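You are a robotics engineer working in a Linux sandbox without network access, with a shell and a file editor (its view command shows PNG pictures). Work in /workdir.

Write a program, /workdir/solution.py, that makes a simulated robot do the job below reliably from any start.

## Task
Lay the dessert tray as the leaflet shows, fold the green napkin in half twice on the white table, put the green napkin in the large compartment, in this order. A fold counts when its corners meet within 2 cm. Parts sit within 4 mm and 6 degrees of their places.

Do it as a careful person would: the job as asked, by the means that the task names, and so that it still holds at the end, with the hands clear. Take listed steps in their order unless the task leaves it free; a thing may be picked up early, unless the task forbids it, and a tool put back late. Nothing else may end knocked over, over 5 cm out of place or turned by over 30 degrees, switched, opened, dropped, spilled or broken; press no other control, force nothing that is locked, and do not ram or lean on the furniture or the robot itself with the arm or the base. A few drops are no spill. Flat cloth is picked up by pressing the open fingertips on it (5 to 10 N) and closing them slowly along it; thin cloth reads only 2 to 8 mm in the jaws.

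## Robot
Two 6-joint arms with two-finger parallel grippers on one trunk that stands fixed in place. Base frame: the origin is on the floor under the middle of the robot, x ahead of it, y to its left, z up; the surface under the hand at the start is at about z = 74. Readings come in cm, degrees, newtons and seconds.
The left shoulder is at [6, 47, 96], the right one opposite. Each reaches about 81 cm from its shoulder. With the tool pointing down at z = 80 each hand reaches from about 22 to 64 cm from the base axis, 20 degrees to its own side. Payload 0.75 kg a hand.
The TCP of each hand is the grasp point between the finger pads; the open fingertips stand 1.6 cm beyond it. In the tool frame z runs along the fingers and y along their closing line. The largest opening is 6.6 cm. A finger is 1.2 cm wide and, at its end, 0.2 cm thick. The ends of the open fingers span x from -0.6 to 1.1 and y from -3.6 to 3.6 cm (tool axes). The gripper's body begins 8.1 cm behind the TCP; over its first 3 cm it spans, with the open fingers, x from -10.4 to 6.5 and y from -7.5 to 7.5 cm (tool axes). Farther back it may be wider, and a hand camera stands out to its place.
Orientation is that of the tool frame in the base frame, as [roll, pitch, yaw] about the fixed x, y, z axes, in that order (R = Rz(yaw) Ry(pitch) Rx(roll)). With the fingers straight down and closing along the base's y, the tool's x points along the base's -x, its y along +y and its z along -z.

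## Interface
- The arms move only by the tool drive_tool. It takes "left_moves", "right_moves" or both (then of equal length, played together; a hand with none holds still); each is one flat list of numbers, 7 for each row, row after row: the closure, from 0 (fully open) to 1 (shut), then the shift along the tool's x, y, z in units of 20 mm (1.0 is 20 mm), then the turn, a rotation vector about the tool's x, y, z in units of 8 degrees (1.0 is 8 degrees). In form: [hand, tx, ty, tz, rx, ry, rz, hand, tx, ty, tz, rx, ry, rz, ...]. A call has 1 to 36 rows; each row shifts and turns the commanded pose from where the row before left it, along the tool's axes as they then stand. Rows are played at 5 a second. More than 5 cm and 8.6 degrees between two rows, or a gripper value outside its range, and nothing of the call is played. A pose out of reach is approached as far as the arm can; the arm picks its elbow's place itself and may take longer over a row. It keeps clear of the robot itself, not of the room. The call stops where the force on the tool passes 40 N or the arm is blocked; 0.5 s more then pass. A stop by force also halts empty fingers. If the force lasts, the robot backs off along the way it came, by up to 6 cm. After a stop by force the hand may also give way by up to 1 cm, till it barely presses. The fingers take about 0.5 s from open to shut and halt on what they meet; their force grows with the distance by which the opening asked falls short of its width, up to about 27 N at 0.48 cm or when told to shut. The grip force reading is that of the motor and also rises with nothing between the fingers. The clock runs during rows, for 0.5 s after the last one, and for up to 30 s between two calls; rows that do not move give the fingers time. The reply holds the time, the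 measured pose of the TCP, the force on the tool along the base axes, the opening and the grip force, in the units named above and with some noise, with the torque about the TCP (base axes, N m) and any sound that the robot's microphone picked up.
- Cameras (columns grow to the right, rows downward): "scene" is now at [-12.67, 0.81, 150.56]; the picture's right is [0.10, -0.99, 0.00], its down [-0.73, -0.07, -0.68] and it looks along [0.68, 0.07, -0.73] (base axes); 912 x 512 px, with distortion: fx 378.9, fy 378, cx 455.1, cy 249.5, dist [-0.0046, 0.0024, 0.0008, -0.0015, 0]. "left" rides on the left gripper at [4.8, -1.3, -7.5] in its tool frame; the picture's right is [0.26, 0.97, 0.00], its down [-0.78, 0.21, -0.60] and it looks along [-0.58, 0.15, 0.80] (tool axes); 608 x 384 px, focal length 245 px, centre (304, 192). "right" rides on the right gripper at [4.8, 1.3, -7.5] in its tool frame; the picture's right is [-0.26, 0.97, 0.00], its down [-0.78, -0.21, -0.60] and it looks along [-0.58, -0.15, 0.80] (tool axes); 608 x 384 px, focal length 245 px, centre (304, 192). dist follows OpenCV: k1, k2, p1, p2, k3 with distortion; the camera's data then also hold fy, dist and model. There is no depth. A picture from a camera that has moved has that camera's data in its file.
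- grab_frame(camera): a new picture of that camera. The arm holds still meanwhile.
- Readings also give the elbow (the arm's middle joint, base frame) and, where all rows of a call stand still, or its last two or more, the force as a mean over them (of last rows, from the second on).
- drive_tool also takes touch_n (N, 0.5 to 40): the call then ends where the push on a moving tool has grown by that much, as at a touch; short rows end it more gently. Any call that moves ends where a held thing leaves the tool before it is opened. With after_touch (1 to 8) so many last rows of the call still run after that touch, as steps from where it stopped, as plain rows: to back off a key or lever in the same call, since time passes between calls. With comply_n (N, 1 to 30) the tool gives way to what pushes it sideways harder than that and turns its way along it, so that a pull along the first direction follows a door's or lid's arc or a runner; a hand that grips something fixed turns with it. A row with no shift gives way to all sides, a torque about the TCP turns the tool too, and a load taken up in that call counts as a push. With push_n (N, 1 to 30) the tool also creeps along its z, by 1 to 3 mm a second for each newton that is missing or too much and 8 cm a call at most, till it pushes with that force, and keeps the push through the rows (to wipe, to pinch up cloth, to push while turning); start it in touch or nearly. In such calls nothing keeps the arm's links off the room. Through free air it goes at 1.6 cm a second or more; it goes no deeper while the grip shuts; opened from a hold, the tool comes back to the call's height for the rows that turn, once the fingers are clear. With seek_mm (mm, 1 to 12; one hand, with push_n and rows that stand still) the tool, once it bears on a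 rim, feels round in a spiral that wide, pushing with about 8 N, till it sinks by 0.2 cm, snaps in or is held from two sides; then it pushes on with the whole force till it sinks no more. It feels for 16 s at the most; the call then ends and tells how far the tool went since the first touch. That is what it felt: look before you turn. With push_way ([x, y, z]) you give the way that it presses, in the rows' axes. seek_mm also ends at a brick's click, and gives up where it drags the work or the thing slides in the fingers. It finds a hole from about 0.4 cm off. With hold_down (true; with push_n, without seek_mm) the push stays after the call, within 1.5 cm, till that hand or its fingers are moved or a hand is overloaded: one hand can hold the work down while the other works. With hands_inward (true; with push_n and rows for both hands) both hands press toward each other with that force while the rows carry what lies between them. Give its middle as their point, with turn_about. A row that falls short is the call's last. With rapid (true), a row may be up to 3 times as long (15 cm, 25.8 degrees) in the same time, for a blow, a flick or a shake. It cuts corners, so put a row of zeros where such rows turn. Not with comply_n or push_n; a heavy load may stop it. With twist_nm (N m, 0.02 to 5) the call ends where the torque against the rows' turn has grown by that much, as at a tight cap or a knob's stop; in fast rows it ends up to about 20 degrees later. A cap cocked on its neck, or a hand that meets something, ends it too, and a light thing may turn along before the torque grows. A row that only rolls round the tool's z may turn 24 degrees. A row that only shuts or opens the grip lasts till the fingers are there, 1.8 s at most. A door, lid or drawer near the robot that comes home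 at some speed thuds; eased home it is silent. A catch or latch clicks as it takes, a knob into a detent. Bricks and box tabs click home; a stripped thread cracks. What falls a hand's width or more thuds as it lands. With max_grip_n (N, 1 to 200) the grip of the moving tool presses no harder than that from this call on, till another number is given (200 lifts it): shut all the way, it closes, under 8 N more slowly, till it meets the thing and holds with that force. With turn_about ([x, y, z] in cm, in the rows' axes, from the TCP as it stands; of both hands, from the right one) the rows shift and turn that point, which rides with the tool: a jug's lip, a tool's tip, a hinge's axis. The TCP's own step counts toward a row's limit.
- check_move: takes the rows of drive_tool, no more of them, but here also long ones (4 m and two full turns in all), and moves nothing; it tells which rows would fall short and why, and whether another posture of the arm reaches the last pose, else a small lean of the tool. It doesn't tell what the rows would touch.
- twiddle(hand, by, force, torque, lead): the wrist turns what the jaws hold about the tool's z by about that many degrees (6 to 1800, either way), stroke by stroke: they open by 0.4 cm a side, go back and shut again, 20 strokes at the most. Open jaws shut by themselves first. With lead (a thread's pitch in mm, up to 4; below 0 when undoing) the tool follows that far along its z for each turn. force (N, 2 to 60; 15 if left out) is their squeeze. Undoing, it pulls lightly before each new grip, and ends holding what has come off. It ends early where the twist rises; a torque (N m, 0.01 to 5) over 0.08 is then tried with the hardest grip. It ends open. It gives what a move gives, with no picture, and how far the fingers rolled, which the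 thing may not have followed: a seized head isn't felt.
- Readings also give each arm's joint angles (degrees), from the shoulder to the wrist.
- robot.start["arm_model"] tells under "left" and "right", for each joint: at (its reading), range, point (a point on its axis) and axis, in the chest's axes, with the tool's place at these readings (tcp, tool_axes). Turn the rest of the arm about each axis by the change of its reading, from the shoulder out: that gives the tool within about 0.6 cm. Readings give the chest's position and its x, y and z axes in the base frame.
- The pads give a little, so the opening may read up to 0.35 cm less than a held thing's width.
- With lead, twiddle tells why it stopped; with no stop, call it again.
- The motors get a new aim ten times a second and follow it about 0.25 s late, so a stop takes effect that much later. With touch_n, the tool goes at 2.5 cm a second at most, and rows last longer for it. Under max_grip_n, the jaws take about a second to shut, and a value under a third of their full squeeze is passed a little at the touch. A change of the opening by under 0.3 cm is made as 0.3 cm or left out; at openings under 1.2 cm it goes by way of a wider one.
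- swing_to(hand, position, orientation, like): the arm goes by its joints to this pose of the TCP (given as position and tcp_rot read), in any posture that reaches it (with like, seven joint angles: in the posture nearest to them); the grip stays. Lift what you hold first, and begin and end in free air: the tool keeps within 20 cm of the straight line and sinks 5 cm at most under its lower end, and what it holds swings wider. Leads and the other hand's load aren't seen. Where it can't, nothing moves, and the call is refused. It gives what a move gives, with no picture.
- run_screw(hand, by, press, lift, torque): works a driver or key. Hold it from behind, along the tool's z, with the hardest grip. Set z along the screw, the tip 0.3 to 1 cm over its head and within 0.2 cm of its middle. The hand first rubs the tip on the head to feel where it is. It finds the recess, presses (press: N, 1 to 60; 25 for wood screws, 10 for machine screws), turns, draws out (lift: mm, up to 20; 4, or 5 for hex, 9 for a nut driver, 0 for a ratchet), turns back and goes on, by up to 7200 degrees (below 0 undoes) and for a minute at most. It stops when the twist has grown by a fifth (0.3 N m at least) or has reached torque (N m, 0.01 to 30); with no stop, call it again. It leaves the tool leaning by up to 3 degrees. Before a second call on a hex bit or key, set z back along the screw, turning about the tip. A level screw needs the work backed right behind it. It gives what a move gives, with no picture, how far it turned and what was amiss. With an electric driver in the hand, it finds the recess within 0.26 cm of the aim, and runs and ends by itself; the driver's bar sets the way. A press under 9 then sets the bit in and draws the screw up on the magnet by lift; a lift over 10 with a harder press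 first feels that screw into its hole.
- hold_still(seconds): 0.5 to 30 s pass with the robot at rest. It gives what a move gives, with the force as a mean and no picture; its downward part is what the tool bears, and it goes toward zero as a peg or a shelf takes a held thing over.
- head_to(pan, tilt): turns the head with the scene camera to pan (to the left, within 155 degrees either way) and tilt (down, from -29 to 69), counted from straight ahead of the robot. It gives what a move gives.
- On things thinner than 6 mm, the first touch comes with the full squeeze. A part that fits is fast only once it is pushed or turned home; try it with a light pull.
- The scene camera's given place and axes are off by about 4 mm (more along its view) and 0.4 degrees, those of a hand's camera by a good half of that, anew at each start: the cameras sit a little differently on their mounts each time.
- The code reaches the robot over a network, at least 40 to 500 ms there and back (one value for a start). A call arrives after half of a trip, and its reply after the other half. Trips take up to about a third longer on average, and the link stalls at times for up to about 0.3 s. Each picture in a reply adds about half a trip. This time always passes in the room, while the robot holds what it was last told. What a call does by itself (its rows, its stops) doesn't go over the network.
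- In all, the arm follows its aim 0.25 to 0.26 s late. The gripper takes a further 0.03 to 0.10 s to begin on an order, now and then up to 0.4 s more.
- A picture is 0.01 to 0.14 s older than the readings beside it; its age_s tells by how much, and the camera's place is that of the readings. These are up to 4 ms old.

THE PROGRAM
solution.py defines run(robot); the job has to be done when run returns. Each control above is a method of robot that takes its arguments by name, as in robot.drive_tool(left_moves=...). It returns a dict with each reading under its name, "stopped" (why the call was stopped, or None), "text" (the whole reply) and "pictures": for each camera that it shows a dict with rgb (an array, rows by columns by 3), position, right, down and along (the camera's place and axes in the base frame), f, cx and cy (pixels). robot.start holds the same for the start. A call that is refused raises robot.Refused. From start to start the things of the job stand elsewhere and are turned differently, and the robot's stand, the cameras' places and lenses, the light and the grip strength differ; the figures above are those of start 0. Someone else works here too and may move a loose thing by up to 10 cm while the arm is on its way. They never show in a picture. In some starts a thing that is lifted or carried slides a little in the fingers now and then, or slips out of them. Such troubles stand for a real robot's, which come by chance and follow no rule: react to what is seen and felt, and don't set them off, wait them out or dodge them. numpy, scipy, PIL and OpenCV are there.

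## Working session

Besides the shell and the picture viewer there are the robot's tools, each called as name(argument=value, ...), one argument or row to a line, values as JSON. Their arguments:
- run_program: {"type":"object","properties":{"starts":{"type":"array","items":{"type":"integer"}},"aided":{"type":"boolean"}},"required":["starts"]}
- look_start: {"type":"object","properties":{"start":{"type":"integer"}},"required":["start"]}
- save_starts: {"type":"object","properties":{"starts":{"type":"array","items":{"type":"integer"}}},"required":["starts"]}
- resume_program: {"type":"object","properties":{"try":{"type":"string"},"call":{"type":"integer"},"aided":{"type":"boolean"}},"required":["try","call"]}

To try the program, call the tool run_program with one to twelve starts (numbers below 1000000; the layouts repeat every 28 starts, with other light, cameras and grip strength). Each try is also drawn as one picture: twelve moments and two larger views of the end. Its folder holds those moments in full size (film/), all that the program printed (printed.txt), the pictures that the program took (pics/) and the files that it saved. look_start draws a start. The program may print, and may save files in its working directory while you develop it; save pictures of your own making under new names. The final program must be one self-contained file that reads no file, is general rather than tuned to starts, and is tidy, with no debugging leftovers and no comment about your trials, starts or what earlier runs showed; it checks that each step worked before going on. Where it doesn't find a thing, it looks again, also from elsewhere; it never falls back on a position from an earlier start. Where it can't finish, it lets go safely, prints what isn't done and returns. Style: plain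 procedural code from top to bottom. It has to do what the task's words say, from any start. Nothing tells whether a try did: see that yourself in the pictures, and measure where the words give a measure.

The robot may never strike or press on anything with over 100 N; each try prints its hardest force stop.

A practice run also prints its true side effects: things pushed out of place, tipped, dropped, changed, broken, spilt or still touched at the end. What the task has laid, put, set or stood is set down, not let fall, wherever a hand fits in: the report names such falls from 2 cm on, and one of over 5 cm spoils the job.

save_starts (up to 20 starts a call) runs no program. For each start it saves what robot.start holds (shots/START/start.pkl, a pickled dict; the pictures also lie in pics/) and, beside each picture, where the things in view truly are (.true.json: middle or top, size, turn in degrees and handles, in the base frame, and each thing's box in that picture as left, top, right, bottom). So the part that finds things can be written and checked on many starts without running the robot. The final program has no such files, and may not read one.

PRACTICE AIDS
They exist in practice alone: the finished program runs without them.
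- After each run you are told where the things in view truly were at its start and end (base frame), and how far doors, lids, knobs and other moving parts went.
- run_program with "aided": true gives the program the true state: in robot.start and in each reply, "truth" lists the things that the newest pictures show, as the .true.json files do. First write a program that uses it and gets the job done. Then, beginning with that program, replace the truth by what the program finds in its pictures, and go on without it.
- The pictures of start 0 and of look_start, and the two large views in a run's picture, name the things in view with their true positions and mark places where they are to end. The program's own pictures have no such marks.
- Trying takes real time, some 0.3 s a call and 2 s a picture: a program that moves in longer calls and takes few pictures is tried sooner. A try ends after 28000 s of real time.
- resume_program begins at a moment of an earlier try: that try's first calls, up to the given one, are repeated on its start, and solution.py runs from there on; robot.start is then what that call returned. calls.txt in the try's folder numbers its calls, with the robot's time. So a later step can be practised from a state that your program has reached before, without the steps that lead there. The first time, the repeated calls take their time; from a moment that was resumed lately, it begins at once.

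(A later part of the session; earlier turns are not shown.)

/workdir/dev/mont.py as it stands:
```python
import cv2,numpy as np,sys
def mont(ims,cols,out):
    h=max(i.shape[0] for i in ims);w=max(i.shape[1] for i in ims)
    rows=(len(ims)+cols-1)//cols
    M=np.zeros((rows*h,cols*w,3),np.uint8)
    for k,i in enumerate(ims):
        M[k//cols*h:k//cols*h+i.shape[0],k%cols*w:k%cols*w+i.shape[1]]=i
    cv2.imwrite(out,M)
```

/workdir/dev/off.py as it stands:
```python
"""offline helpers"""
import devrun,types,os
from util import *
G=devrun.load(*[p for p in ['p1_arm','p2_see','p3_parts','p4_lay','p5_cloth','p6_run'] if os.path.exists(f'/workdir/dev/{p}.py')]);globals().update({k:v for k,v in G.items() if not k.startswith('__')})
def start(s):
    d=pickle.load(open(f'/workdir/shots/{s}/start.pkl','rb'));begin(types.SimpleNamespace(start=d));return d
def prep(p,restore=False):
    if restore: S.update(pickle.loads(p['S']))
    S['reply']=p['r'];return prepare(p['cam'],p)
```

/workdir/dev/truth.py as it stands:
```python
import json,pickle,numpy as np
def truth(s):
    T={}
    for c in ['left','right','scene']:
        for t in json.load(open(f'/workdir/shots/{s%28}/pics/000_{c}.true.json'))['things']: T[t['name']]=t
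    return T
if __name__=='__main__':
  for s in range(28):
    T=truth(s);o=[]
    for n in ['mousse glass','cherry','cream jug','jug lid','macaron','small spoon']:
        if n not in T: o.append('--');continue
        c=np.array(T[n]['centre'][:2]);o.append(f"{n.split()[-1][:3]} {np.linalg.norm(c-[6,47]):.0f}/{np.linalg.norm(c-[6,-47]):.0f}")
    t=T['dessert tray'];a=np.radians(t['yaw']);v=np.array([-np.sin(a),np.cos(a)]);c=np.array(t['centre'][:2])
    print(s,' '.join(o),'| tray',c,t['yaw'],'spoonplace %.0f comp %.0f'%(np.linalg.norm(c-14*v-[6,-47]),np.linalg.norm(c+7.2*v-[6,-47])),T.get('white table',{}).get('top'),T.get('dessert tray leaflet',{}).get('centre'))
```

```bash
cd /workdir/dev; cat p4_lay.py
```

```text
# ---------------------------------------------------------------- room for the hands

def disc(radius):
    return cv2.getStructuringElement(cv2.MORPH_ELLIPSE, (2 * int(round(radius / CELL)) + 1,) * 2)


def on_map(layer, points):
    cells = np.clip(np.round((points[..., :2] - MAP_ORIGIN) / CELL), 0, np.array(MAP_XY.shape[:2]) - 1).astype(int)
    return layer[cells[..., 0], cells[..., 1]]


def spine(name, pose):
    """The points round which a part's radius sweeps its footprint."""
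    return pose[0] + np.outer(np.arange(-5, 6) if name == SPOON else [0], pose[1][:, 0])


def relief(without=None):
    """A map of how high things stand."""
    local = in_tray(np.dstack([MAP_XY, MAP_XY[..., 0]]))[..., :2]
    inside = (TRAY_HALF - abs(local)).min(-1)
    top = np.where((inside > 0.9) & (abs(local[..., 1] + 3.8) > 0.4), TRAY_FLOOR, 2.0) * (inside > 0)
    for name, pose in S["parts"].items():
        for point in spine(name, pose) if name != without else []:
            covered = norm(MAP_XY - point[:2]) < PARTS[name]["radius"]
            top[covered] = np.maximum(top[covered], point[2] + PARTS[name]["height"] - TABLE)
            if name == GLASS:
                top[norm(MAP_XY - point[:2]) < 2.55] -= 1.05
    if without != NAPKIN:
        top = np.maximum(top, np.minimum(1.5 * CELL * ndimage.distance_transform_edt(S["napkin"]), 6))
    local = (MAP_XY - S["leaflet"][:2]) @ rot_z(S["leaflet"][2])[:2, :2]
    top = np.maximum(top, np.clip(1.9 * (local[..., 0] + 1.5), 0, 27) * (abs(local[..., 1]) < 22))
    return np.float32(TABLE + np.where(MAP_XY[..., 0] < 19, 10, top))


def hand_points(opening):
    """Points on the fingers, the camera and the gripper's body (tool frame); the fingertips come first."""
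    points = []
    for back in (0, 1, 2, 3, 4.5, 6, 8):
        thick, broad = min(0.2 + 0.43 * back, 2.3), min(0.5 + 0.28 * back, 2.4)
        points += [(0.25 + x, s * (opening / 2 + y), TIP - back)
                   for x in (-broad, 0, broad) for y in (0, thick) for s in (-1, 1)]
    points += [(x, y, -7.2) for x in (3.5, 6.5) for y in (-3, 0, 3)]
    points += [(x, y, -8.1) for x in (-3, 0, 3) for y in np.linspace(-7.5, 7.5, 7)]
    points += [(x, y, z) for x in (-10.4, -7, 4) for y in (-3, 0, 3) for z in (-8.1, -12, -16)]
    return np.array(points)


def within_reach(hand, p, R):
    """The pose, drawn back as far as the arm's length and the leaflet demand."""
    for _ in range(40):
        body = p + hand_points(OPENING) @ R.T
        if inverse(hand, p, R)[2] < 42:
            p = p - 0.5 * unit(at(p - 20 * R[:, 2] - shoulder(hand), 0))
        elif (before_leaflet(body) + 0.5 * np.minimum(body[:, 2] - TABLE, 30)).min() < 2.5:
            p = p - [0.5, 0, 0]
        else:
            break
    return p, R


def travel(goals, over=TABLE + 12, alone=True):
    """Take empty hands to their poses above all that stands on the table; the other hand makes way."""
    park(*[hand for hand in SIDE if alone and hand not in goals])
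    routes = {}
    for hand, (p, R) in goals.items():
        p0, R0 = tcp(hand)
        height = over if norm(p - p0) > 2 or norm(turn_of(R0.T @ R)) > 10 else 0
        routes[hand] = [within_reach(hand, at(q, max(q[2], height)), Q) if height else (q, Q)
                        for q, Q in [(p0, R0)] + way(hand, p, R)] + [(p, R)]
    for _ in range(3):
        if not move(routes, step=3.5, rest=1) or all(norm(tcp(hand)[0] - goals[hand][0]) < 1.5 for hand in goals):
            return
        routes = {hand: way(hand, *routes[hand][-2]) + routes[hand][-1:] for hand in routes}
    raise Unfinished("an arm is blocked")


# ---------------------------------------------------------------- looking round

def napkin_mask(pic):
    mask = ndimage.binary_closing((pic["green"] > 0.1) & (pic["fingers"] == 0), iterations=3)
    labels, count = ndimage.label(mask)
    if count == 0:
        return mask
    return ndimage.binary_fill_holes(labels == 1 + np.bincount(labels.ravel())[1:].argmax())


def overview(pan=0.0):
    """A scene picture with both hands out of the way."""
    park(*SIDE)
    if S.get("pan") != pan:
        S["pan"], S["reply"] = pan, S["robot"].head_to(pan=pan, tilt=50)
    return look("scene")


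def move_tray(tray):
    """Note the tray's new place, to which what stands on it has gone along."""
    for name, (p, R) in S["parts"].items():
        if on_tray(p):
            S["parts"][name] = from_tray(in_tray(p), tray), rot_z(tray[2] - S["tray"][2]) @ R
    S["tray"] = tray


def take_stock(names, pan=0.0):
    """Find the tray, the napkin and these parts anew with the scene camera; returns the parts that were seen."""
    pic = overview(pan)
    tray, leaflet = find_tray(pic), find_leaflet(pic)
    if tray is not None and norm(from_tray(TRAY_POINTS, tray) - from_tray(TRAY_POINTS)).max() > 1:
        move_tray(tray)
    if leaflet is not None:
        S["leaflet"] = leaflet
    S["napkin"] = from_above(pic, napkin_mask(pic), TABLE + 0.5) > 0.5
    found = find_parts(pic, names)
    S["parts"].update(found)
    S["spout seen"] = False
    return found


def viewpoint(hand, target, R, distance):
    """The TCP's place from which the hand's camera sees the target just above the fingertips."""
    return target - R @ (S["mount"][hand][0] + distance * np.array([-0.4, 0.11 * SIDE[hand], 0.91]))


def survey():
    """Find the tray, calibrate the robot on views of it, and find the other things."""
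    for pan in (0.0, -15.0, -30.0, 15.0):
        pics = [overview(pan)]
        S["tray"], S["leaflet"] = find_tray(pics[0]), find_leaflet(pics[0])
        if S["tray"] is not None and S["leaflet"] is not None:
            break
    else:
        raise Unfinished("the tray or the leaflet is nowhere to be seen")
    middle = from_tray([0, -6, 1])
    views, out = [], bearing("right", middle)
    for roll, lean, distance in ((140, 0, 26), (70, 15, 26), (0, 0, 30), (0, 25, 28), (-70, 0, 26), (-140, 20, 26)):
        turns = [tool_axes(out + roll, lean + more, out) for more in (0, 15, 30)]
        views.append(("right", [(viewpoint("right", middle, R, distance), R) for R in turns]))
    for place, lean, roll in (((45, 30, 100), 30, 0), ((36, 3, 92), 0, 0), ((42, -3, 92), 35, 0),
                              ((40, -2, 96), 35, 50), ((32, -8, 96), 35, -50), ((32, -8, 96), 40, -110)):
        toward = heading(middle - place)
        views.append(("left", [(np.array(place, float), tool_axes(toward + roll, lean, toward))]))
    for hand, poses in views:
        for p, R in [pose for pose in poses if ease(hand, *pose) > 2][:1]:
            travel({hand: within_reach(hand, p, R)})
            pics.append(look(hand))
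    calibrate(pics)
    S["napkin"] = from_above(pics[0], napkin_mask(pics[0]), TABLE + 0.5) > 0.5


# ---------------------------------------------------------------- choosing grasps

TURNS = np.arange(0, 360, 15)                   # of the hand about the upright, counted from the part's heading
LEANS = (-40, -30, -20, -10, 0, 10, 20, 30, 40, 45, 50, 55, 60)
ROLLS = (0, -8, 8, -16, 16, -24, 24)            # of the spoon about its handle, to reach farther
MARGINS = ((0.0, 1000), (0.5, 6), (1.0, 2), (2.0, 0.7))     # what it costs to pass a thing closer than that


def rolled(pose, roll):
    """The pose tipped onto the edge of the spoon's handle."""
    edge = np.array([0, -0.5 * np.sign(roll), 0])
    return pose[0] + pose[1] @ (edge - rot_x(roll) @ edge), pose[1] @ rot_x(roll)


def grasp_pose(name, pose, lean, turn):
    R = pose[1] @ tool_axes(turn, lean)
    return pose[0] + pose[1] @ PARTS[name]["hold"] - R @ [0.3, 0, TIP - PARTS[name]["bite"]], R


def jaw_gap(name, in_place):
    """How far the jaws open round the part; among its neighbours on the tray there is less room."""
    return min(PARTS[name]["wide"] + (0.8 if in_place else 1.8), OPENING)


def grasp_costs(name, pose, reliefs, in_place=False):
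    """How awkward each grasp of the part is, by hand, lean, turn and roll; 1000 and more cannot be done."""
    points = hand_points(jaw_gap(name, in_place))
    back = TIP - points[:, 2]
    costs = np.full((2, len(LEANS), len(TURNS), len(ROLLS) if name == SPOON else 1), 1000.0)
    for i, j, r in np.ndindex(costs.shape[1:]):
        lean, turn = LEANS[i], TURNS[j]
        if name == SPOON and turn % 180:
            continue
        p, R = grasp_pose(name, rolled(pose, ROLLS[r]), lean, turn)
        body = p + points @ R.T
        cost = (lean / 25) ** 2 + 0.5 * (lean < 0) + (ROLLS[r] / 6) ** 2
        cost += in_place * (lean / (17 if lean > 0 and name not in (MACARON, SPOON) else 23)) ** 4
        cost += sum(price for (margin, price), top in zip(MARGINS, reliefs)
                    if (body[:, 2] + 0.3 - (margin + 0.6) * np.minimum(back / 8, 1) < on_map(top, body)).any())
        if name == JUG and abs(lean) < 40:
            cost += np.interp(abs(wrap(turn)), (0, 30, 45, 60, 120, 135, 180), (0, 0.2, 1, 1000, 1000, 4, 3))
        for k, hand in enumerate(SIDE):
            spare = ease(hand, p, R) if norm(p - shoulder(hand)) < 82 else -1
            if spare > 0:
                costs[k, i, j, r] = cost + 4 * np.exp(-spare / 10)
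    return costs


def free_spots(name):
    """Places on the table with room for the part, and a map of how much room there is."""
    room = CELL * ndimage.distance_transform_edt((relief(without=name) == TABLE) & (MAP_XY[..., 0] > S["edge"] + 1))
    spots = [at(spot, TABLE) for spot in MAP_XY[48:150:16, 200:380:16].reshape(-1, 2)
             if on_map(room, spot) > (7 if name == SPOON else PARTS[name]["radius"] + 2)]
    return sorted(spots, key=lambda spot: norm(spot[:2] - [32, -4])), room


def plan_move(name, target):
    """The hand, the grasp and where to set the part down: at the target, or where it can be taken better."""
    top, pose = relief(without=name), S["parts"][name]
    reliefs = [cv2.dilate(top, disc(margin)) for margin, _ in MARGINS]
    in_place = norm(pose[0] - target[0]) < 1.5

    def pair(take, put, goal):
        """The cheapest way from one of the grasps take to one of the grasps put, with the same hand and lean."""
        costs = take.min(3)[..., None] + put.min(3)[..., None, :]
        if name in (JUG, SPOON):
            costs = costs + 1000 * (1 - np.eye(len(TURNS)))
        k, i, j, end = np.unravel_index(costs.argmin(), costs.shape)
        goal = rolled((goal[0], goal[1] @ rot_z(TURNS[end] - TURNS[j])), ROLLS[put[k, i, end].argmin()])
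        return costs.min(), list(SIDE)[k], (LEANS[i], TURNS[j], ROLLS[take[k, i, j].argmin()]), goal

    take, put = grasp_costs(name, pose, reliefs, in_place), grasp_costs(name, target, reliefs, True)
    best = pair(take, put, target)
    spots, room = free_spots(name)
    for spot in [spot for spot in spots if norm(spot - pose[0]) > 2][:12] if best[0] > 5 else []:
        there = grasp_costs(name, standing(spot - at(PARTS[name]["hold"], 0)), reliefs)
        for shift, yaw in enumerate(TURNS if name in (JUG, SPOON) else [0]):
            stop, costs = standing(spot - at(rot_z(yaw) @ PARTS[name]["hold"], 0), yaw), np.roll(there, -shift, 2)
            (first, *plan), second = pair(take, costs, stop), pair(costs, put, target)[0]
            if first + second + 5 < best[0] and on_map(room, spine(name, stop)).min() > 2.5:
                best = (first + second + 5, *plan)
    note("cost", best[0])
    if best[0] >= 1000:
        raise Unfinished(f"no hand can bring the {name} to its place")
    return best[1:]


# ---------------------------------------------------------------- laying the tray

# Where the part is aimed (tool frame), try after try, till it sinks into its ring.
NUDGES = [(0, 0), (0.12, 0), (-0.12, 0), (0, 0.12), (0, -0.12)]


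def look_by_tray(hand):
    """A hand's picture whose viewpoint is taken from the tray in it; None if the tray is not where it was."""
    pic = look(hand)
    hidden = pic["fingers"].copy()
    for name, pose in S["parts"].items():
        wall = turned((PARTS[name]["radius"] + 0.1, 0), (PARTS[name]["radius"] + 0.1, PARTS[name]["height"]))
        pixels = project(pic, (spine(name, pose)[:, None] + wall @ pose[1].T).reshape(-1, 3))
        pixels = pixels[pixels[:, 0] > -1e4]
        if len(pixels):
            cv2.fillConvexPoly(hidden, cv2.convexHull(np.int32(pixels)), 1.0)
    tray, (place, axes), matches = fit_tray({**pic, "fingers": hidden}, S["tray"], (10, 6, 4, 3), (0.1, 0.25))
    expected = np.sum(sample(hidden, project(pic, from_tray(TRAY_POINTS[TRAY_KINDS > 0])), 1) == 0)
    place = (place - at(tray, TABLE)) @ rot_z(tray[2])
    note("matches", len(matches[0]), int(expected), from_tray(place) - pic["eye"][0])
    if len(matches[0]) < max(10, 0.4 * expected):
        return None
    if norm(from_tray(place) - pic["eye"][0]) > 0.35:
        move_tray(tray)
    pic["eye"] = from_tray(place), rot_z(S["tray"][2] - tray[2]) @ axes
    return pic


def tool_in(pic):
    """The tool's pose according to the picture's viewpoint."""
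    offset, turn = mount(pic["camera"], S["error"][pic["camera"]])
    R = pic["eye"][1] @ turn.T
    return pic["eye"][0] - R @ offset, R


def turn_by_spout(pic, pose):
    """The jug's pose with the heading that the picture shows, if it shows it."""
    turned_pose = find_spout(pic, pose)
    if turned_pose is None:
        return pose
    S["spout seen"] = True
    return fit_part([pic], JUG, turned_pose, [0.2, 0.2, 0, 0, 0, 10], (0.3, 0.15))[0]


def locate(pic, name):
    """Measure a standing part in a hand's picture, searching for it if it has gone; tells whether it is seen."""
    p, R = S["parts"][name]
    pose, fit = max((fit_part([pic], name, (at(p, level(name, p)), R), on_table(name), (1.0, 0.5, 0.3, 0.15)[first:])
                     for first in (0, 1, 2)), key=lambda result: result[1])
    if fit < 0.5:
        for found in find_parts(pic, [name]).values():
            found, better = fit_part([pic], name, found, on_table(name))
            if better > max(fit + 0.1, 0.5):
                pose, fit, S["spout seen"] = found, better, False
    note("locate", name, pose[0] - S["parts"][name][0], fit)
    if fit >= 0.35:
        S["parts"][name] = turn_by_spout(pic, pose) if name == JUG else pose
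    return fit >= 0.35


def grip(hand, squeeze):
    set_jaws([hand], 0, max_grip_n=squeeze)
    drive({hand: [[1, 0, 0, 0, 0, 0, 0]] * 2})


def withdraw(hand, distance=8.0):
    p, R = tcp(hand)
    move({hand: [(p + 1.2 * UP - 0.6 * R[:, 2], R), within_reach(hand, p + UP - distance * R[:, 2], R)]},
         step=1.5, rest=1)


def pick(name, hand, lean, turn, roll):
    """Take the part with this grasp; tells whether it is held."""
    part, planned = PARTS[name], S["parts"][name]
    p, R = grasp_pose(name, rolled(planned, roll), lean, turn)
    travel({hand: within_reach(hand, p - 9 * R[:, 2], R)})
    set_jaws([hand], jaw_gap(name, on_tray(p)))
    for back in (part["height"] - part["hold"][2] + part["bite"] + 1.2, 0.8, None):
        if not locate(look(hand), name):
            S["lost"] = True
        now = S["parts"][name]
        if S.get("lost") or norm(now[0] - planned[0]) > 1.2 or norm(turn_of(now[1].T @ planned[1])) > 12:
            withdraw(hand, 9 - (p - tcp(hand)[0]) @ R[:, 2])
            return False
        p, R = grasp_pose(name, rolled(now, roll), lean, turn)
        if back:
            move({hand: [(p - back * R[:, 2], R)]}, step=1.0, rest=1)
        settle(hand, p - (back if back and back > 1 else 0) * R[:, 2], within=0.12)
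    note("grasp off", (tcp(hand)[0] - p) @ R)
    grip(hand, part["squeeze"])
    note("width", width(hand))
    if abs(width(hand) - part["wide"] + 0.15) > 0.55:
        set_jaws([hand], jaw_gap(name, on_tray(p)))
        withdraw(hand)
        return False
    (p, R), now = tcp(hand), rolled(now, roll)
    held = R.T @ (now[0] - p), tool_axes(turn, lean).T if name == SPOON else R.T @ now[1]
    S["held"] = held[0] - [0, (held[0] + held[1] @ part["hold"])[1], 0], held[1]
    return True


def holds(hand, name):
    return width(hand) > 0.55 * PARTS[name]["wide"]


def watch_held(hand, name, by_tray):
    """Measure how the part sits in the fingers; returns the tool's pose as the picture gives it, or None."""
    p, R = tcp(hand)
    S["parts"][name] = p + R @ S["held"][0], R @ S["held"][1]
    pic = look_by_tray(hand) if by_tray else look(hand)
    if pic is None:
        return None
    p, R = tool_in(pic)
    if name == LID:                             # it has the jug's colour
        pic["fingers"] = np.maximum(pic["fingers"], cv2.dilate(silhouette(pic, JUG, S["parts"][JUG]), np.ones((5, 5))))
    pose, fit = fit_part([pic], name, (p + R @ S["held"][0], R @ S["held"][1]),
                         [0.3, 0.2, 0.1, 0, 1.0, 0], (0.8, 0.4, 0.2, 0.12), R)
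    if name == JUG:
        pose = turn_by_spout(pic, pose)
    note("held", R.T @ (pose[0] - p) - S["held"][0], turn_of(R.T @ pose[1] @ S["held"][1].T), fit)
    if fit > 0.3:
        S["held"] = R.T @ (pose[0] - p), R.T @ pose[1]
    return p, R


def carrying_pose(goal, above):
    """The tool's pose that holds the part so far above the goal."""
    R = goal[1] @ S["held"][1].T
    return goal[0] + above * UP - R @ S["held"][0], R


def carry(hand, name, goal):
    """Bring the held part over its goal, no higher than what stands in the way demands."""
    top, (p0, R0) = cv2.dilate(relief(without=name), disc(1.5)), tcp(hand)
    foot = spine(name, S["held"])[:, None] + turned((0, 0), (PARTS[name]["radius"], 0))[::3] @ S["held"][1].T
    points = np.vstack([hand_points(width(hand)), foot.reshape(-1, 3)])
    p1, R1 = carrying_pose(goal, 2.2)
    routes = []
    for detour in (0, -5, 5, -10, 10):
        aside = detour * unit(np.cross(p1 - p0, UP))
        route = [(p + aside * np.sin(np.pi * k / 24), R) for k, (p, R) in enumerate([(p0, R0)] + way(hand, p1, R1, 24))]
        heights = np.array([(on_map(top, p + points @ R.T) - points @ R[2]).max() + 1.6 for p, R in route])
        heights[[0, -1]] = np.maximum(heights[[0, -1]], [p0[2] + 1.6, p1[2]])
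        heights = np.minimum(ndimage.maximum_filter1d(heights, 7), TABLE + 18)
        route = [(at(p, z), R) for (p, R), z in zip(route, heights)]
        if detour == 0 or min(ease(hand, *pose) for pose in route) > 0:
            routes.append((heights.mean() + 0.1 * abs(detour), [within_reach(hand, *pose) for pose in route[::2]]))
    route = min(routes, key=lambda route: route[0])[1]
    for leg in (route[:1], route[1:7], route[7:], [(p1, R1)]):
        if holds(hand, name):
            move({hand: leg}, step=2.0 if len(leg) > 1 else 1.0, rest=1)


def lower(hand, name, goal, nudge):
    """Let the held part down on the goal, steered by the hand's camera; tells whether it got all the way down."""
    for above in (1.5, 0.8, -0.05):
        seen = holds(hand, name) and watch_held(hand, name, on_tray(goal[0]))
        if not seen and (above > 1 or not holds(hand, name)):
            S["lost"] = True
            return False
        p0, R0 = tcp(hand)
        p, R = seen or (p0, R0)
        aim = p0 + R0 @ R.T @ (goal[0] - p) + R0 @ at(nudge, 0), R0 @ R.T @ goal[1]
        note("put", p + R @ S["held"][0] - goal[0], turn_of(R @ S["held"][1] @ goal[1].T))
        if above > 1:
            follow({hand: [carrying_pose(aim, above)]}, rest=1, spread=4)
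        elif above > 0:
            settle(hand, aim[0] + above * UP, -UP, S["held"][0], within=0.07, press=1.4)
        else:
            short = settle(hand, aim[0] + above * UP, -UP, S["held"][0], within=0.12)
    note("down", short)
    return short < 0.3


def put(name, hand, goal):
    """Set the held part down at the goal or, if it will not sink in there, on the table; tells which."""
    carry(hand, name, goal)
    for nudge in NUDGES:
        there = lower(hand, name, goal, nudge) or not on_tray(goal[0])
        if there or S.get("lost"):
            break
        move({hand: [(tcp(hand)[0] + 2.2 * UP, tcp(hand)[1])]}, step=1.0, rest=1)
    if not there and holds(hand, name):
        spots = [standing(spot, heading(goal[1][:, 0]) + bearing(hand, spot) - bearing(hand, goal[0]))
                 for spot in free_spots(name)[0][:12]]
        goal = max(spots, key=lambda spot: ease(hand, *carrying_pose(spot, 0)))
        note("ASIDE")
        carry(hand, name, goal)
        lower(hand, name, goal, NUDGES[0])
    if not holds(hand, name):
        note("DROPPED")
        S["lost"] = True
    S["parts"][name], S["held"] = standing(goal[0], heading(goal[1][:, 0])), None
    set_jaws([hand], jaw_gap(name, on_tray(goal[0])))
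    withdraw(hand)
    return there and not S.get("lost")


def place_of(name):
    """The pose that the leaflet gives the part, on the tray or on the part under it."""
    part = PARTS[name]
    foot = from_tray(part["place"]) if part["on"] == TRAY else S["parts"][part["on"]][0]
    if name == CHERRY:                          # the glass has some play in its ring
        foot = (foot + from_tray(PARTS[GLASS]["place"])) / 2
    return standing(at(foot, level(name, foot)), S["tray"][2])


def side_view(hands, name, away_from):
    """A hand and its pose from which its camera sees the part aslant, unhidden and from another side."""
    target, top = S["parts"][name][0] + PARTS[name]["height"] * UP, cv2.dilate(relief(without=name), disc(1.5))
    views = []
    for hand, yaw, lean in itertools.product(hands, TURNS, (0, 15, 30)):
        R, ray = tool_axes(yaw, lean), tool_axes(yaw, 42)[:, 2]
        p = target - 21 * ray - R @ (S["mount"][hand][0] * [1, 0, 1])
        p[2] = max(p[2], TABLE + 11)
        sight, body = np.linspace(target - 7 * ray, target - 20 * ray, 14), p + hand_points(OPENING) @ R.T
        if ease(hand, p, R) > 0 and (body[:, 2] > on_map(top, body)).all():
            hidden = (sight[:, 2] - 2 < on_map(top, sight)).any()
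            cost = 100 * hidden + abs(abs(wrap(yaw - away_from)) - 90) + 200 / (ease(hand, p, R) + 5)
            views.append((cost, hand, (p, R)))
    return min(views, key=lambda view: view[0])[1:] if views else (hands[0], tcp(hands[0]))


def sits_right(name, hand):
    """Look from two sides whether the part that the hand has just left sits level in its place."""
    set_jaws([hand], OPENING)
    first = look_by_tray(hand)
    if first is None or not locate(first, name):
        S["lost"] = True
        return False
    travel({hand: side_view([hand], name, heading(-tcp(hand)[1][:, 0]))[1]})
    pics = [pic for pic in (first, look_by_tray(hand)) if pic]
    (p, R), fit = fit_part(pics, name, S["parts"][name], [0.5, 0.5, 0.4, 0 if name == SPOON else 8, 8, 5 * (name in (JUG, SPOON))],
                           (0.6, 0.3, 0.2, 0.15), S["parts"][name][1])
    foot, axes = place_of(name)
    top = np.multiply(PARTS[name]["hold"], UP)
    off, tilt = p + R @ top - top - foot, np.degrees(np.arccos(min(R[2, 2], 1)))
    yaw = heading(R[:, 0])
    S["parts"][name] = standing(foot + at(off, 0), yaw)
    note("sits", name, off, "tilt", tilt, "yaw", wrap(yaw - S["tray"][2]), "fit", fit, len(pics))
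    return (norm(off[:2]) < (0.22 if name == CHERRY else 0.28)
            and (name in (CHERRY, SPOON) or off[2] < 0.35 and tilt < 6.5)
            and (name not in (JUG, SPOON) or abs(wrap(yaw - S["tray"][2])) < 3.5))


def lay(name, waiting):
    """Bring one part to its place, by way of a free spot on the table if one grasp cannot do it."""
    allowance, S["spout seen"] = np.zeros(3), False
    for attempt in range(12):
        if S.pop("lost", False) or name not in S["parts"]:
            take_stock(waiting)
        if name not in S["parts"]:
            continue
        if name == JUG and not S["spout seen"]:
            hand, pose = side_view(list(SIDE), JUG, 90 + 50 * attempt)
            set_jaws([hand], OPENING)
            travel({hand: pose})
            S["lost"] = not locate(look(hand), JUG)
            continue
        foot, axes = place_of(name)
        hand, grasp, goal = plan_move(name, (foot + allowance, axes))
        note("PLAN", name, hand, np.array(grasp), goal[0])
        if pick(name, hand, *grasp) and put(name, hand, goal) and on_tray(goal[0]):
            if sits_right(name, hand):
                return
            if name in (CHERRY, MACARON, SPOON):    # nothing centres these, so aim off against the error seen
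                allowance = np.clip(allowance + 0.6 * (place_of(name)[0] - S["parts"][name][0]), -0.3, 0.3)
    raise Unfinished(f"the {name} is not in its place")


def tray_handle():
    """The middle of the rim that faces the right shoulder, and the way out over it (tray frame)."""
    out = max(np.array([(1, 0, 0), (-1, 0, 0), (0, 1, 0), (0, -1, 0)]), key=lambda out: out @ in_tray(shoulder("right")))
    return out * at(TRAY_HALF - 0.4, 0) + 0.9 * UP, out


def tray_shortfall():
    """How far the tray has to come, and can come, for an upright hand to reach all its places."""
    out, others = tray_handle()[1], np.vstack([spine(name, pose) for name, pose in S["parts"].items()] + [UP])
    places = np.array([np.add(part["place"], part["hold"]) for part in PARTS.values() if part["on"] == TRAY])
    for pull in range(13):
        farthest = norm((from_tray(places + pull * out) - shoulder("right"))[:, :2]).max()
        ahead = abs(in_tray(others) - (pull + 3) * out)[:, :2] < TRAY_HALF + 1.5
        if farthest < (57 if pull else 61) or ahead.all(1).any():
            break
    return pull


def slide_tray(distance):
    """Take the tray by its near rim and slide it along the table, toward the robot or back."""
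    handle, out = tray_handle()
    for _ in range(4):
        p, yaw = from_tray(handle) + TIP * UP, S["tray"][2] + heading(out)
        R = max(tool_axes(yaw + 90), tool_axes(yaw - 90), key=lambda R: ease("right", p, R))
        travel({"right": (p + 6 * UP, R)})
        set_jaws(["right"], 3.5)
        if look_by_tray("right") is None or norm(from_tray(handle) + TIP * UP - p) > 0.8:
            take_stock([])
            continue
        move({"right": [(p + 0.8 * UP, R)]}, step=1.0, rest=1)
        settle("right", p, within=0.2)
        grip("right", 25)
        if width("right") > 0.2:
            move({"right": [(tcp("right")[0] + distance * rot_z(yaw)[:, 0] + 0.2 * UP, R)]}, step=0.5, rest=1)
        set_jaws(["right"], 3.5)
        withdraw("right")
        return take_stock([])
```

```bash
cd /workdir/dev; grep -n "^def \|^[A-Z_, ]* = " p2_see.py p3_parts.py | cut -c1-200; sed -n '/^def begin/,/^def /p;/^def look(/,/^def /p;/^def before_leaflet/,/^def /p' p2_see.py p3_parts.py; sed -n '/^PARTS/,/^}/p' p3_parts.py; cat lay28.py
```

```text
p2_see.py:4:FINGER_EDGES = np.array([[[0.854, 0.174, 1.6], [1.457, 1.478, -1.4]],
p2_see.py:8:def given_axes(shot):
p2_see.py:13:def prepare(camera, shot):
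p2_see.py:37:        R = pic["given"][1] @ turn.T
p2_see.py:49:def look(camera):
p2_see.py:53:def mount(hand, error):
p2_see.py:59:def eye(pic, error):
p2_see.py:68:def project(pic, points, view=None):
p2_see.py:74:def on_level(pic, pixels, z, view=None):
p2_see.py:82:def sample(layer, pixels, outside=0.0):
p2_see.py:86:def across(pic, points, along, outward, view=None):
p2_see.py:95:def snap(pixels, normals, reach, response, least):
p2_see.py:106:def finger_edges(pic, side):
p2_see.py:110:def match_fingers(pics, reach=18):
p2_see.py:132:TRAY_HALF = np.array([11.3, 18.5])
p2_see.py:133:TRAY_FLOOR = 0.6
p2_see.py:134:RINGS = [(-7.0, 3.0, 1.2, 0.4), (0.5, 2.405, 1.2, 0.4), (7.4, 2.117, 0.9, 0.2)]      # u, radius, top, width
p2_see.py:135:RING_ROW = -8.52
p2_see.py:136:COMPARTMENT = np.array([0.0, 7.2, TRAY_FLOOR])
p2_see.py:137:RIM_TOP, RIM_FOOT = -1, -2
p2_see.py:140:def tray_outline():
p2_see.py:161:TRAY_POINTS, TRAY_NORMALS, TRAY_KINDS = tray_outline()
p2_see.py:164:def from_tray(points, tray=None):
p2_see.py:169:def in_tray(points):
p2_see.py:173:def match_tray(pic, view, tray, reach):
p2_see.py:195:def misfit(pic, view, points, pixels, normals):
p2_see.py:199:def tamed(residuals, scale):
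p2_see.py:204:def fit_tray(pic, tray, reaches, slack=(1e-3, 1e-3), view=None):
p2_see.py:226:CELL = 0.25                                     # cm to a cell of the maps of the table
p2_see.py:227:MAP_ORIGIN = np.array([15.0, -75.0])
p2_see.py:228:MAP_XY = MAP_ORIGIN + CELL * np.stack(np.mgrid[:340, :620], -1)
p2_see.py:231:def from_above(pic, layer, z, outside=0.0):
p2_see.py:237:def find_tray(pic):
p2_see.py:252:def sight_tray(pic):
p3_parts.py:3:def turned(*profile):
p3_parts.py:8:def lip(radius, angles, spout=0.4):
p3_parts.py:13:HANDLE = np.array([[u, s * v, z] for u in (-6.0, 0.6) for s in (-1, 1)
p3_parts.py:16:NAPKIN, TRAY, GLASS, CHERRY, JUG, LID, MACARON, SPOON = (
p3_parts.py:22:PARTS = {
p3_parts.py:44:def colour_mask(pic, name, leeway=0, vivid=0.25, sheen=0):
p3_parts.py:51:def standing(place, yaw=0.0):
p3_parts.py:56:def hulls(pic, name, pose):
p3_parts.py:66:def silhouette(pic, name, pose):
p3_parts.py:72:def match_part(pic, name, pose, reach):
p3_parts.py:114:def fit_part(pics, name, pose, spread, reaches=(1.0, 0.5, 0.3, 0.15), axes=np.eye(3)):
p3_parts.py:122:        R = rot_vec(axes @ x[3:]) @ pose[1]
p3_parts.py:139:def on_table(name):
p3_parts.py:144:def bowl_contrast(pic, pose):
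p3_parts.py:156:def find_spout(pic, pose):
p3_parts.py:171:def search_part(pic, name, mask):
p3_parts.py:208:DRAWINGS = np.array([(0, 13.4, 22.8), (0, -0.3, 5.7), (0, -13.2, 5.3), (0, -2.5, 22.4), (0, -16, 22.1),
p3_parts.py:212:def pixel_grid(pic):
p3_parts.py:216:def find_table_edge(pic):
p3_parts.py:224:def find_leaflet(pic):
p3_parts.py:239:def before_leaflet(points):
p3_parts.py:245:def on_tray(place):
p3_parts.py:249:def level(name, place):
p3_parts.py:255:def find_parts(pic, names):
p3_parts.py:279:def adjust(pics, sightings):
p3_parts.py:314:def calibrate(pics):
p3_parts.py:331:def begin(robot):
def look(camera):
    return prepare(camera, S["robot"].grab_frame(camera=camera)["pictures"][camera])


def mount(hand, error):
def before_leaflet(points):
    """How far points lie in front of the leaflet's lower edge or to its side."""
    local = (points[..., :2] - S["leaflet"][:2]) @ rot_z(S["leaflet"][2])[:2, :2]
    return np.maximum(-local[..., 0], abs(local[..., 1]) - 21 - 0.3 * np.maximum(local[..., 0], 0))


def on_tray(place):
def begin(robot):
    S.clear()
    S.update(robot=robot, reply=robot.start, mount={}, lead={}, closure={}, parts={}, error={"scene": np.zeros(6)},
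             white={camera: np.float32([180, 180, 180]) for camera in ("scene", *SIDE)})
    for hand in SIDE:
        S["lead"][hand], S["closure"][hand], S["error"][hand] = np.zeros(6), 0.0, NO_ERROR
        (p, R), shot = tcp(hand), robot.start["pictures"][hand]
        S["mount"][hand] = R.T @ (np.array(shot["position"]) - p), R.T @ given_axes(shot)
PARTS = {
    GLASS: dict(hue=(8, 33), radius=2.8, height=6.4, pieces=[turned((2.53, 5.35)), turned((2.62, 6.4))],
                on=TRAY, place=(-7.0, RING_ROW, TRAY_FLOOR), hold=(0, 0, 4.8), wide=5.6, bite=1.3, squeeze=22),
    CHERRY: dict(hue=(33, 58), radius=1.15, height=2.0,
                 pieces=[turned((0.7, 0), (1.02, 0.4), (1.17, 1), (1.02, 1.6), (0.6, 2))],
                 on=GLASS, place=(0, 0, 5.5), hold=(0, 0, 1.0), wide=2.3, bite=0.55, squeeze=8),
    JUG: dict(hue=(171, 205), radius=2.1, height=5.0,
              pieces=[turned((1.9, 0), (2.1, 1.5), (2.1, 2.6), (1.75, 4.2)),
                      np.vstack([turned((1.75, 4.2)), lip(1.9, range(0, 360, 6))])],
              on=TRAY, place=(0.5, RING_ROW, TRAY_FLOOR), hold=(0, 0, 2.4), wide=4.2, bite=1.0, squeeze=20),
    LID: dict(hue=(171, 205), radius=1.9, height=2.7,
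              pieces=[turned((1.9, 0.7), (1.9, 0.9), (0.6, 1.3)), turned((1.3, 0), (1.4, 0.7)),
                      turned((0.55, 1.3), (0.75, 2.3), (0.45, 2.7))],
              on=JUG, place=(0, 0, 4.2), hold=(0, 0, 2.25), wide=1.5, bite=0.6, squeeze=14),
    MACARON: dict(hue=(58, 95), radius=1.7, height=2.0,
                  pieces=[turned((1.3, 0), (1.7, 0.4), (1.7, 1.55), (1.2, 1.95))],
                  on=TRAY, place=(7.4, RING_ROW, TRAY_FLOOR), hold=(0, 0, 1.25), wide=3.4, bite=0.6, squeeze=8),
    SPOON: dict(hue=(145, 172), radius=1.2, height=1.1, pieces=[HANDLE],
                on=TRAY, place=(0.0, -15.0, TRAY_FLOOR), hold=(-2.2, 0, 0.55), wide=1.2, bite=0.4, squeeze=20),
}
from off import *
def panel(s,k=3.0):
    T=truth(s);im=np.full((int(95*k),int(90*k*1.0)+int(30*k),3),90,np.uint8)
    to=lambda p:(int((30-p[1])*k),int((100-p[0])*k))
    def box(c,size,yaw,col,th=-1):
        P=np.array([to(np.array(c[:2])+rot_z(yaw)[:2,:2]@(np.array(size[:2])/2*q)) for q in((1,1),(1,-1),(-1,-1),(-1,1))]);cv2.fillPoly(im,[P],col)
    t=T.get('white table');t and box(t['top'],t['size'],t['yaw'],(230,230,230))
    t=T[TRAY];box(t['centre'],t['size'],t['yaw'],(40,80,130));tray=np.r_[t['centre'][:2],t['yaw']]
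    c=from_tray(COMPARTMENT,tray);box(c,(21,21),t['yaw'],(60,170,60))
    for n in (GLASS,JUG,MACARON): cv2.circle(im,to(from_tray(PARTS[n]['place'],tray)),int(PARTS[n]['radius']*k),(255,150,0),-1)
    t=T.get('dessert tray leaflet');t and box(t['centre'],t['size'],t['yaw'],(180,180,255))
    for n,t in T.items():
        if n not in list(PARTS)+[TRAY,NAPKIN,'white table','large compartment','dessert tray leaflet']: print(s,n,t)
    for r in(58,72): cv2.circle(im,to((6,-47)),int(r*k),(0,0,255),1);cv2.circle(im,to((6,47)),int(r*k),(255,0,0),1)
    cv2.putText(im,f"{s} yaw {tray[2]:.0f}",(3,im.shape[0]-5),0,.6,(0,255,255),2);return im,to,tray,T
if __name__=='__main__':
    mont([panel(s,2.5)[0] for s in range(28)],6,'a.png')
    for s in range(28):
        T=truth(s);t=T.get('white table',{'top':[0,0]});print(s,T[TRAY]['centre'][:2],T[TRAY]['yaw'],'table y',t['top'][1]-61,t['top'][1]+61,'x',round(t['top'][0]-31.3,1))
```

View /workdir/start0/pics/000_scene.png

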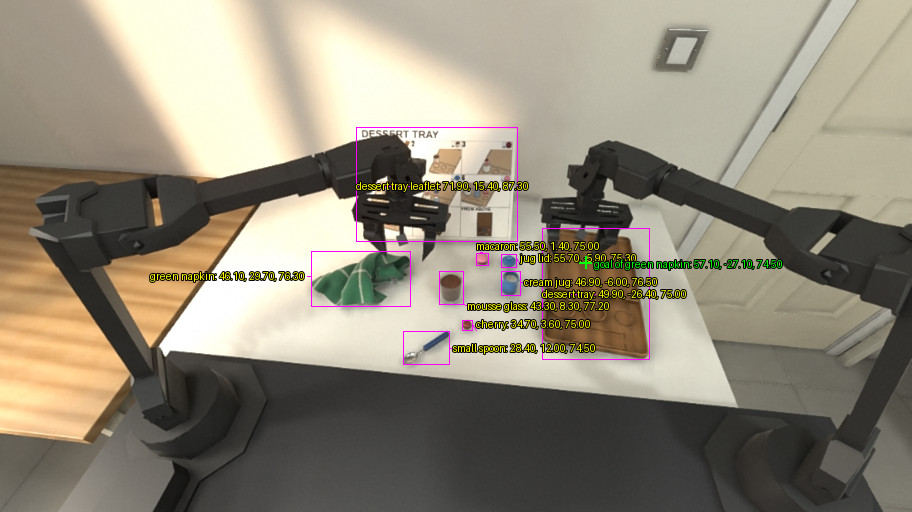

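```bash
cd /workdir/dev; python lay28.py; cat off.py util.py; cat /workdir/shots/0/*scene*.true.json | head -c 3000; ls /workdir/shots/0
```

```text
0 [49.9, -26.4] -95.0 table y -51.0 71.0 x 21.2
1 [54.5, -40.3] 4.0 table y -61.0 61.0 x 31.2
2 [37.9, -40.8] 178.0 table y -61.0 61.0 x 21.2
3 [44.5, -46.2] -172.0 table y -66.0 56.0 x 26.2
4 [52.4, -30.1] 178.0 table y -51.0 71.0 x 31.2
5 [57.8, -28.3] 75.0 table y -51.0 71.0 x 21.2
6 [50.7, -35.6] -100.0 table y -56.0 66.0 x 26.2
7 [51.2, -25.5] -88.0 table y -51.0 71.0 x 31.2
8 [54.0, -35.0] -80.0 table y -56.0 66.0 x 26.2
9 [51.4, -35.3] -18.0 table y -56.0 66.0 x 26.2
10 [57.2, -34.3] -89.0 table y -51.0 71.0 x 26.2
11 [48.8, -26.7] -87.0 table y -51.0 71.0 x 21.2
12 [48.6, -44.9] 87.0 table y -61.0 61.0 x 21.2
13 [61.4, -30.6] -91.0 table y -56.0 66.0 x 26.2
14 [51.4, -42.1] -86.0 table y -66.0 56.0 x 26.2
15 [39.2, -25.6] -177.0 table y -61 61 x -31.3
16 [45.5, -36.1] -91.0 table y -61.0 61.0 x 21.2
17 [55.3, -23.9] -102.0 table y -46.0 76.0 x 26.2
18 [48.3, -28.4] -180.0 table y -51.0 71.0 x 21.2
19 [41.5, -35.6] -178.0 table y -61 61 x -31.3
20 [49.3, -33.7] -91.0 table y -51.0 71.0 x 21.2
21 [48.5, -42.2] -101.0 table y -66.0 56.0 x 26.2
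22 [52.1, -37.4] -98.0 table y -61.0 61.0 x 31.2
23 [58.2, -38.3] 80.0 table y -61.0 61.0 x 21.2
24 [54.7, -26.5] -94.0 table y -51.0 71.0 x 21.2
25 [53.8, -35.0] 175.0 table y -56.0 66.0 x 31.2
26 [48.6, -42.6] -80.0 table y -66.0 56.0 x 26.2
27 [48.1, -41.1] -94.0 table y -56.0 66.0 x 26.2
"""offline helpers"""
import devrun,types,os
from util import *
G=devrun.load(*[p for p in ['p1_arm','p2_see','p3_parts','p4_lay','p5_cloth','p6_run'] if os.path.exists(f'/workdir/dev/{p}.py')]);globals().update({k:v for k,v in G.items() if not k.startswith('__')})
def start(s):
    d=pickle.load(open(f'/workdir/shots/{s}/start.pkl','rb'));begin(types.SimpleNamespace(start=d));return d
def prep(p,restore=False):
    if restore: S.update(pickle.loads(p['S']))
    S['reply']=p['r'];return prepare(p['cam'],p)
import pickle,cv2,numpy as np,glob
from mont import mont
from truth import truth
def pics(run,cam=None,tag=None):
    out=[]
    for e in pickle.load(open(f'/workdir/runs/{run}/log.pkl','rb')):
        if e[0]=='pic' and (cam is None or e[1]==cam) and (tag is None or str(e[2]).startswith(tag)):
            q=dict(e[3]);q['rgb']=cv2.imdecode(q['rgb'],1);q['cam']=e[1];q['tag']=e[2];q['r']=e[4];q['truth']={t['name']:t for t in e[5] or []};out.append(q)
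    return out
def bgr(p): return np.ascontiguousarray(p['rgb'][...,::-1])
np.set_printoptions(precision=2,suppress=True,linewidth=200)
pics
start.pklcat: '/workdir/shots/0/*scene*.true.json': No such file or directory
```

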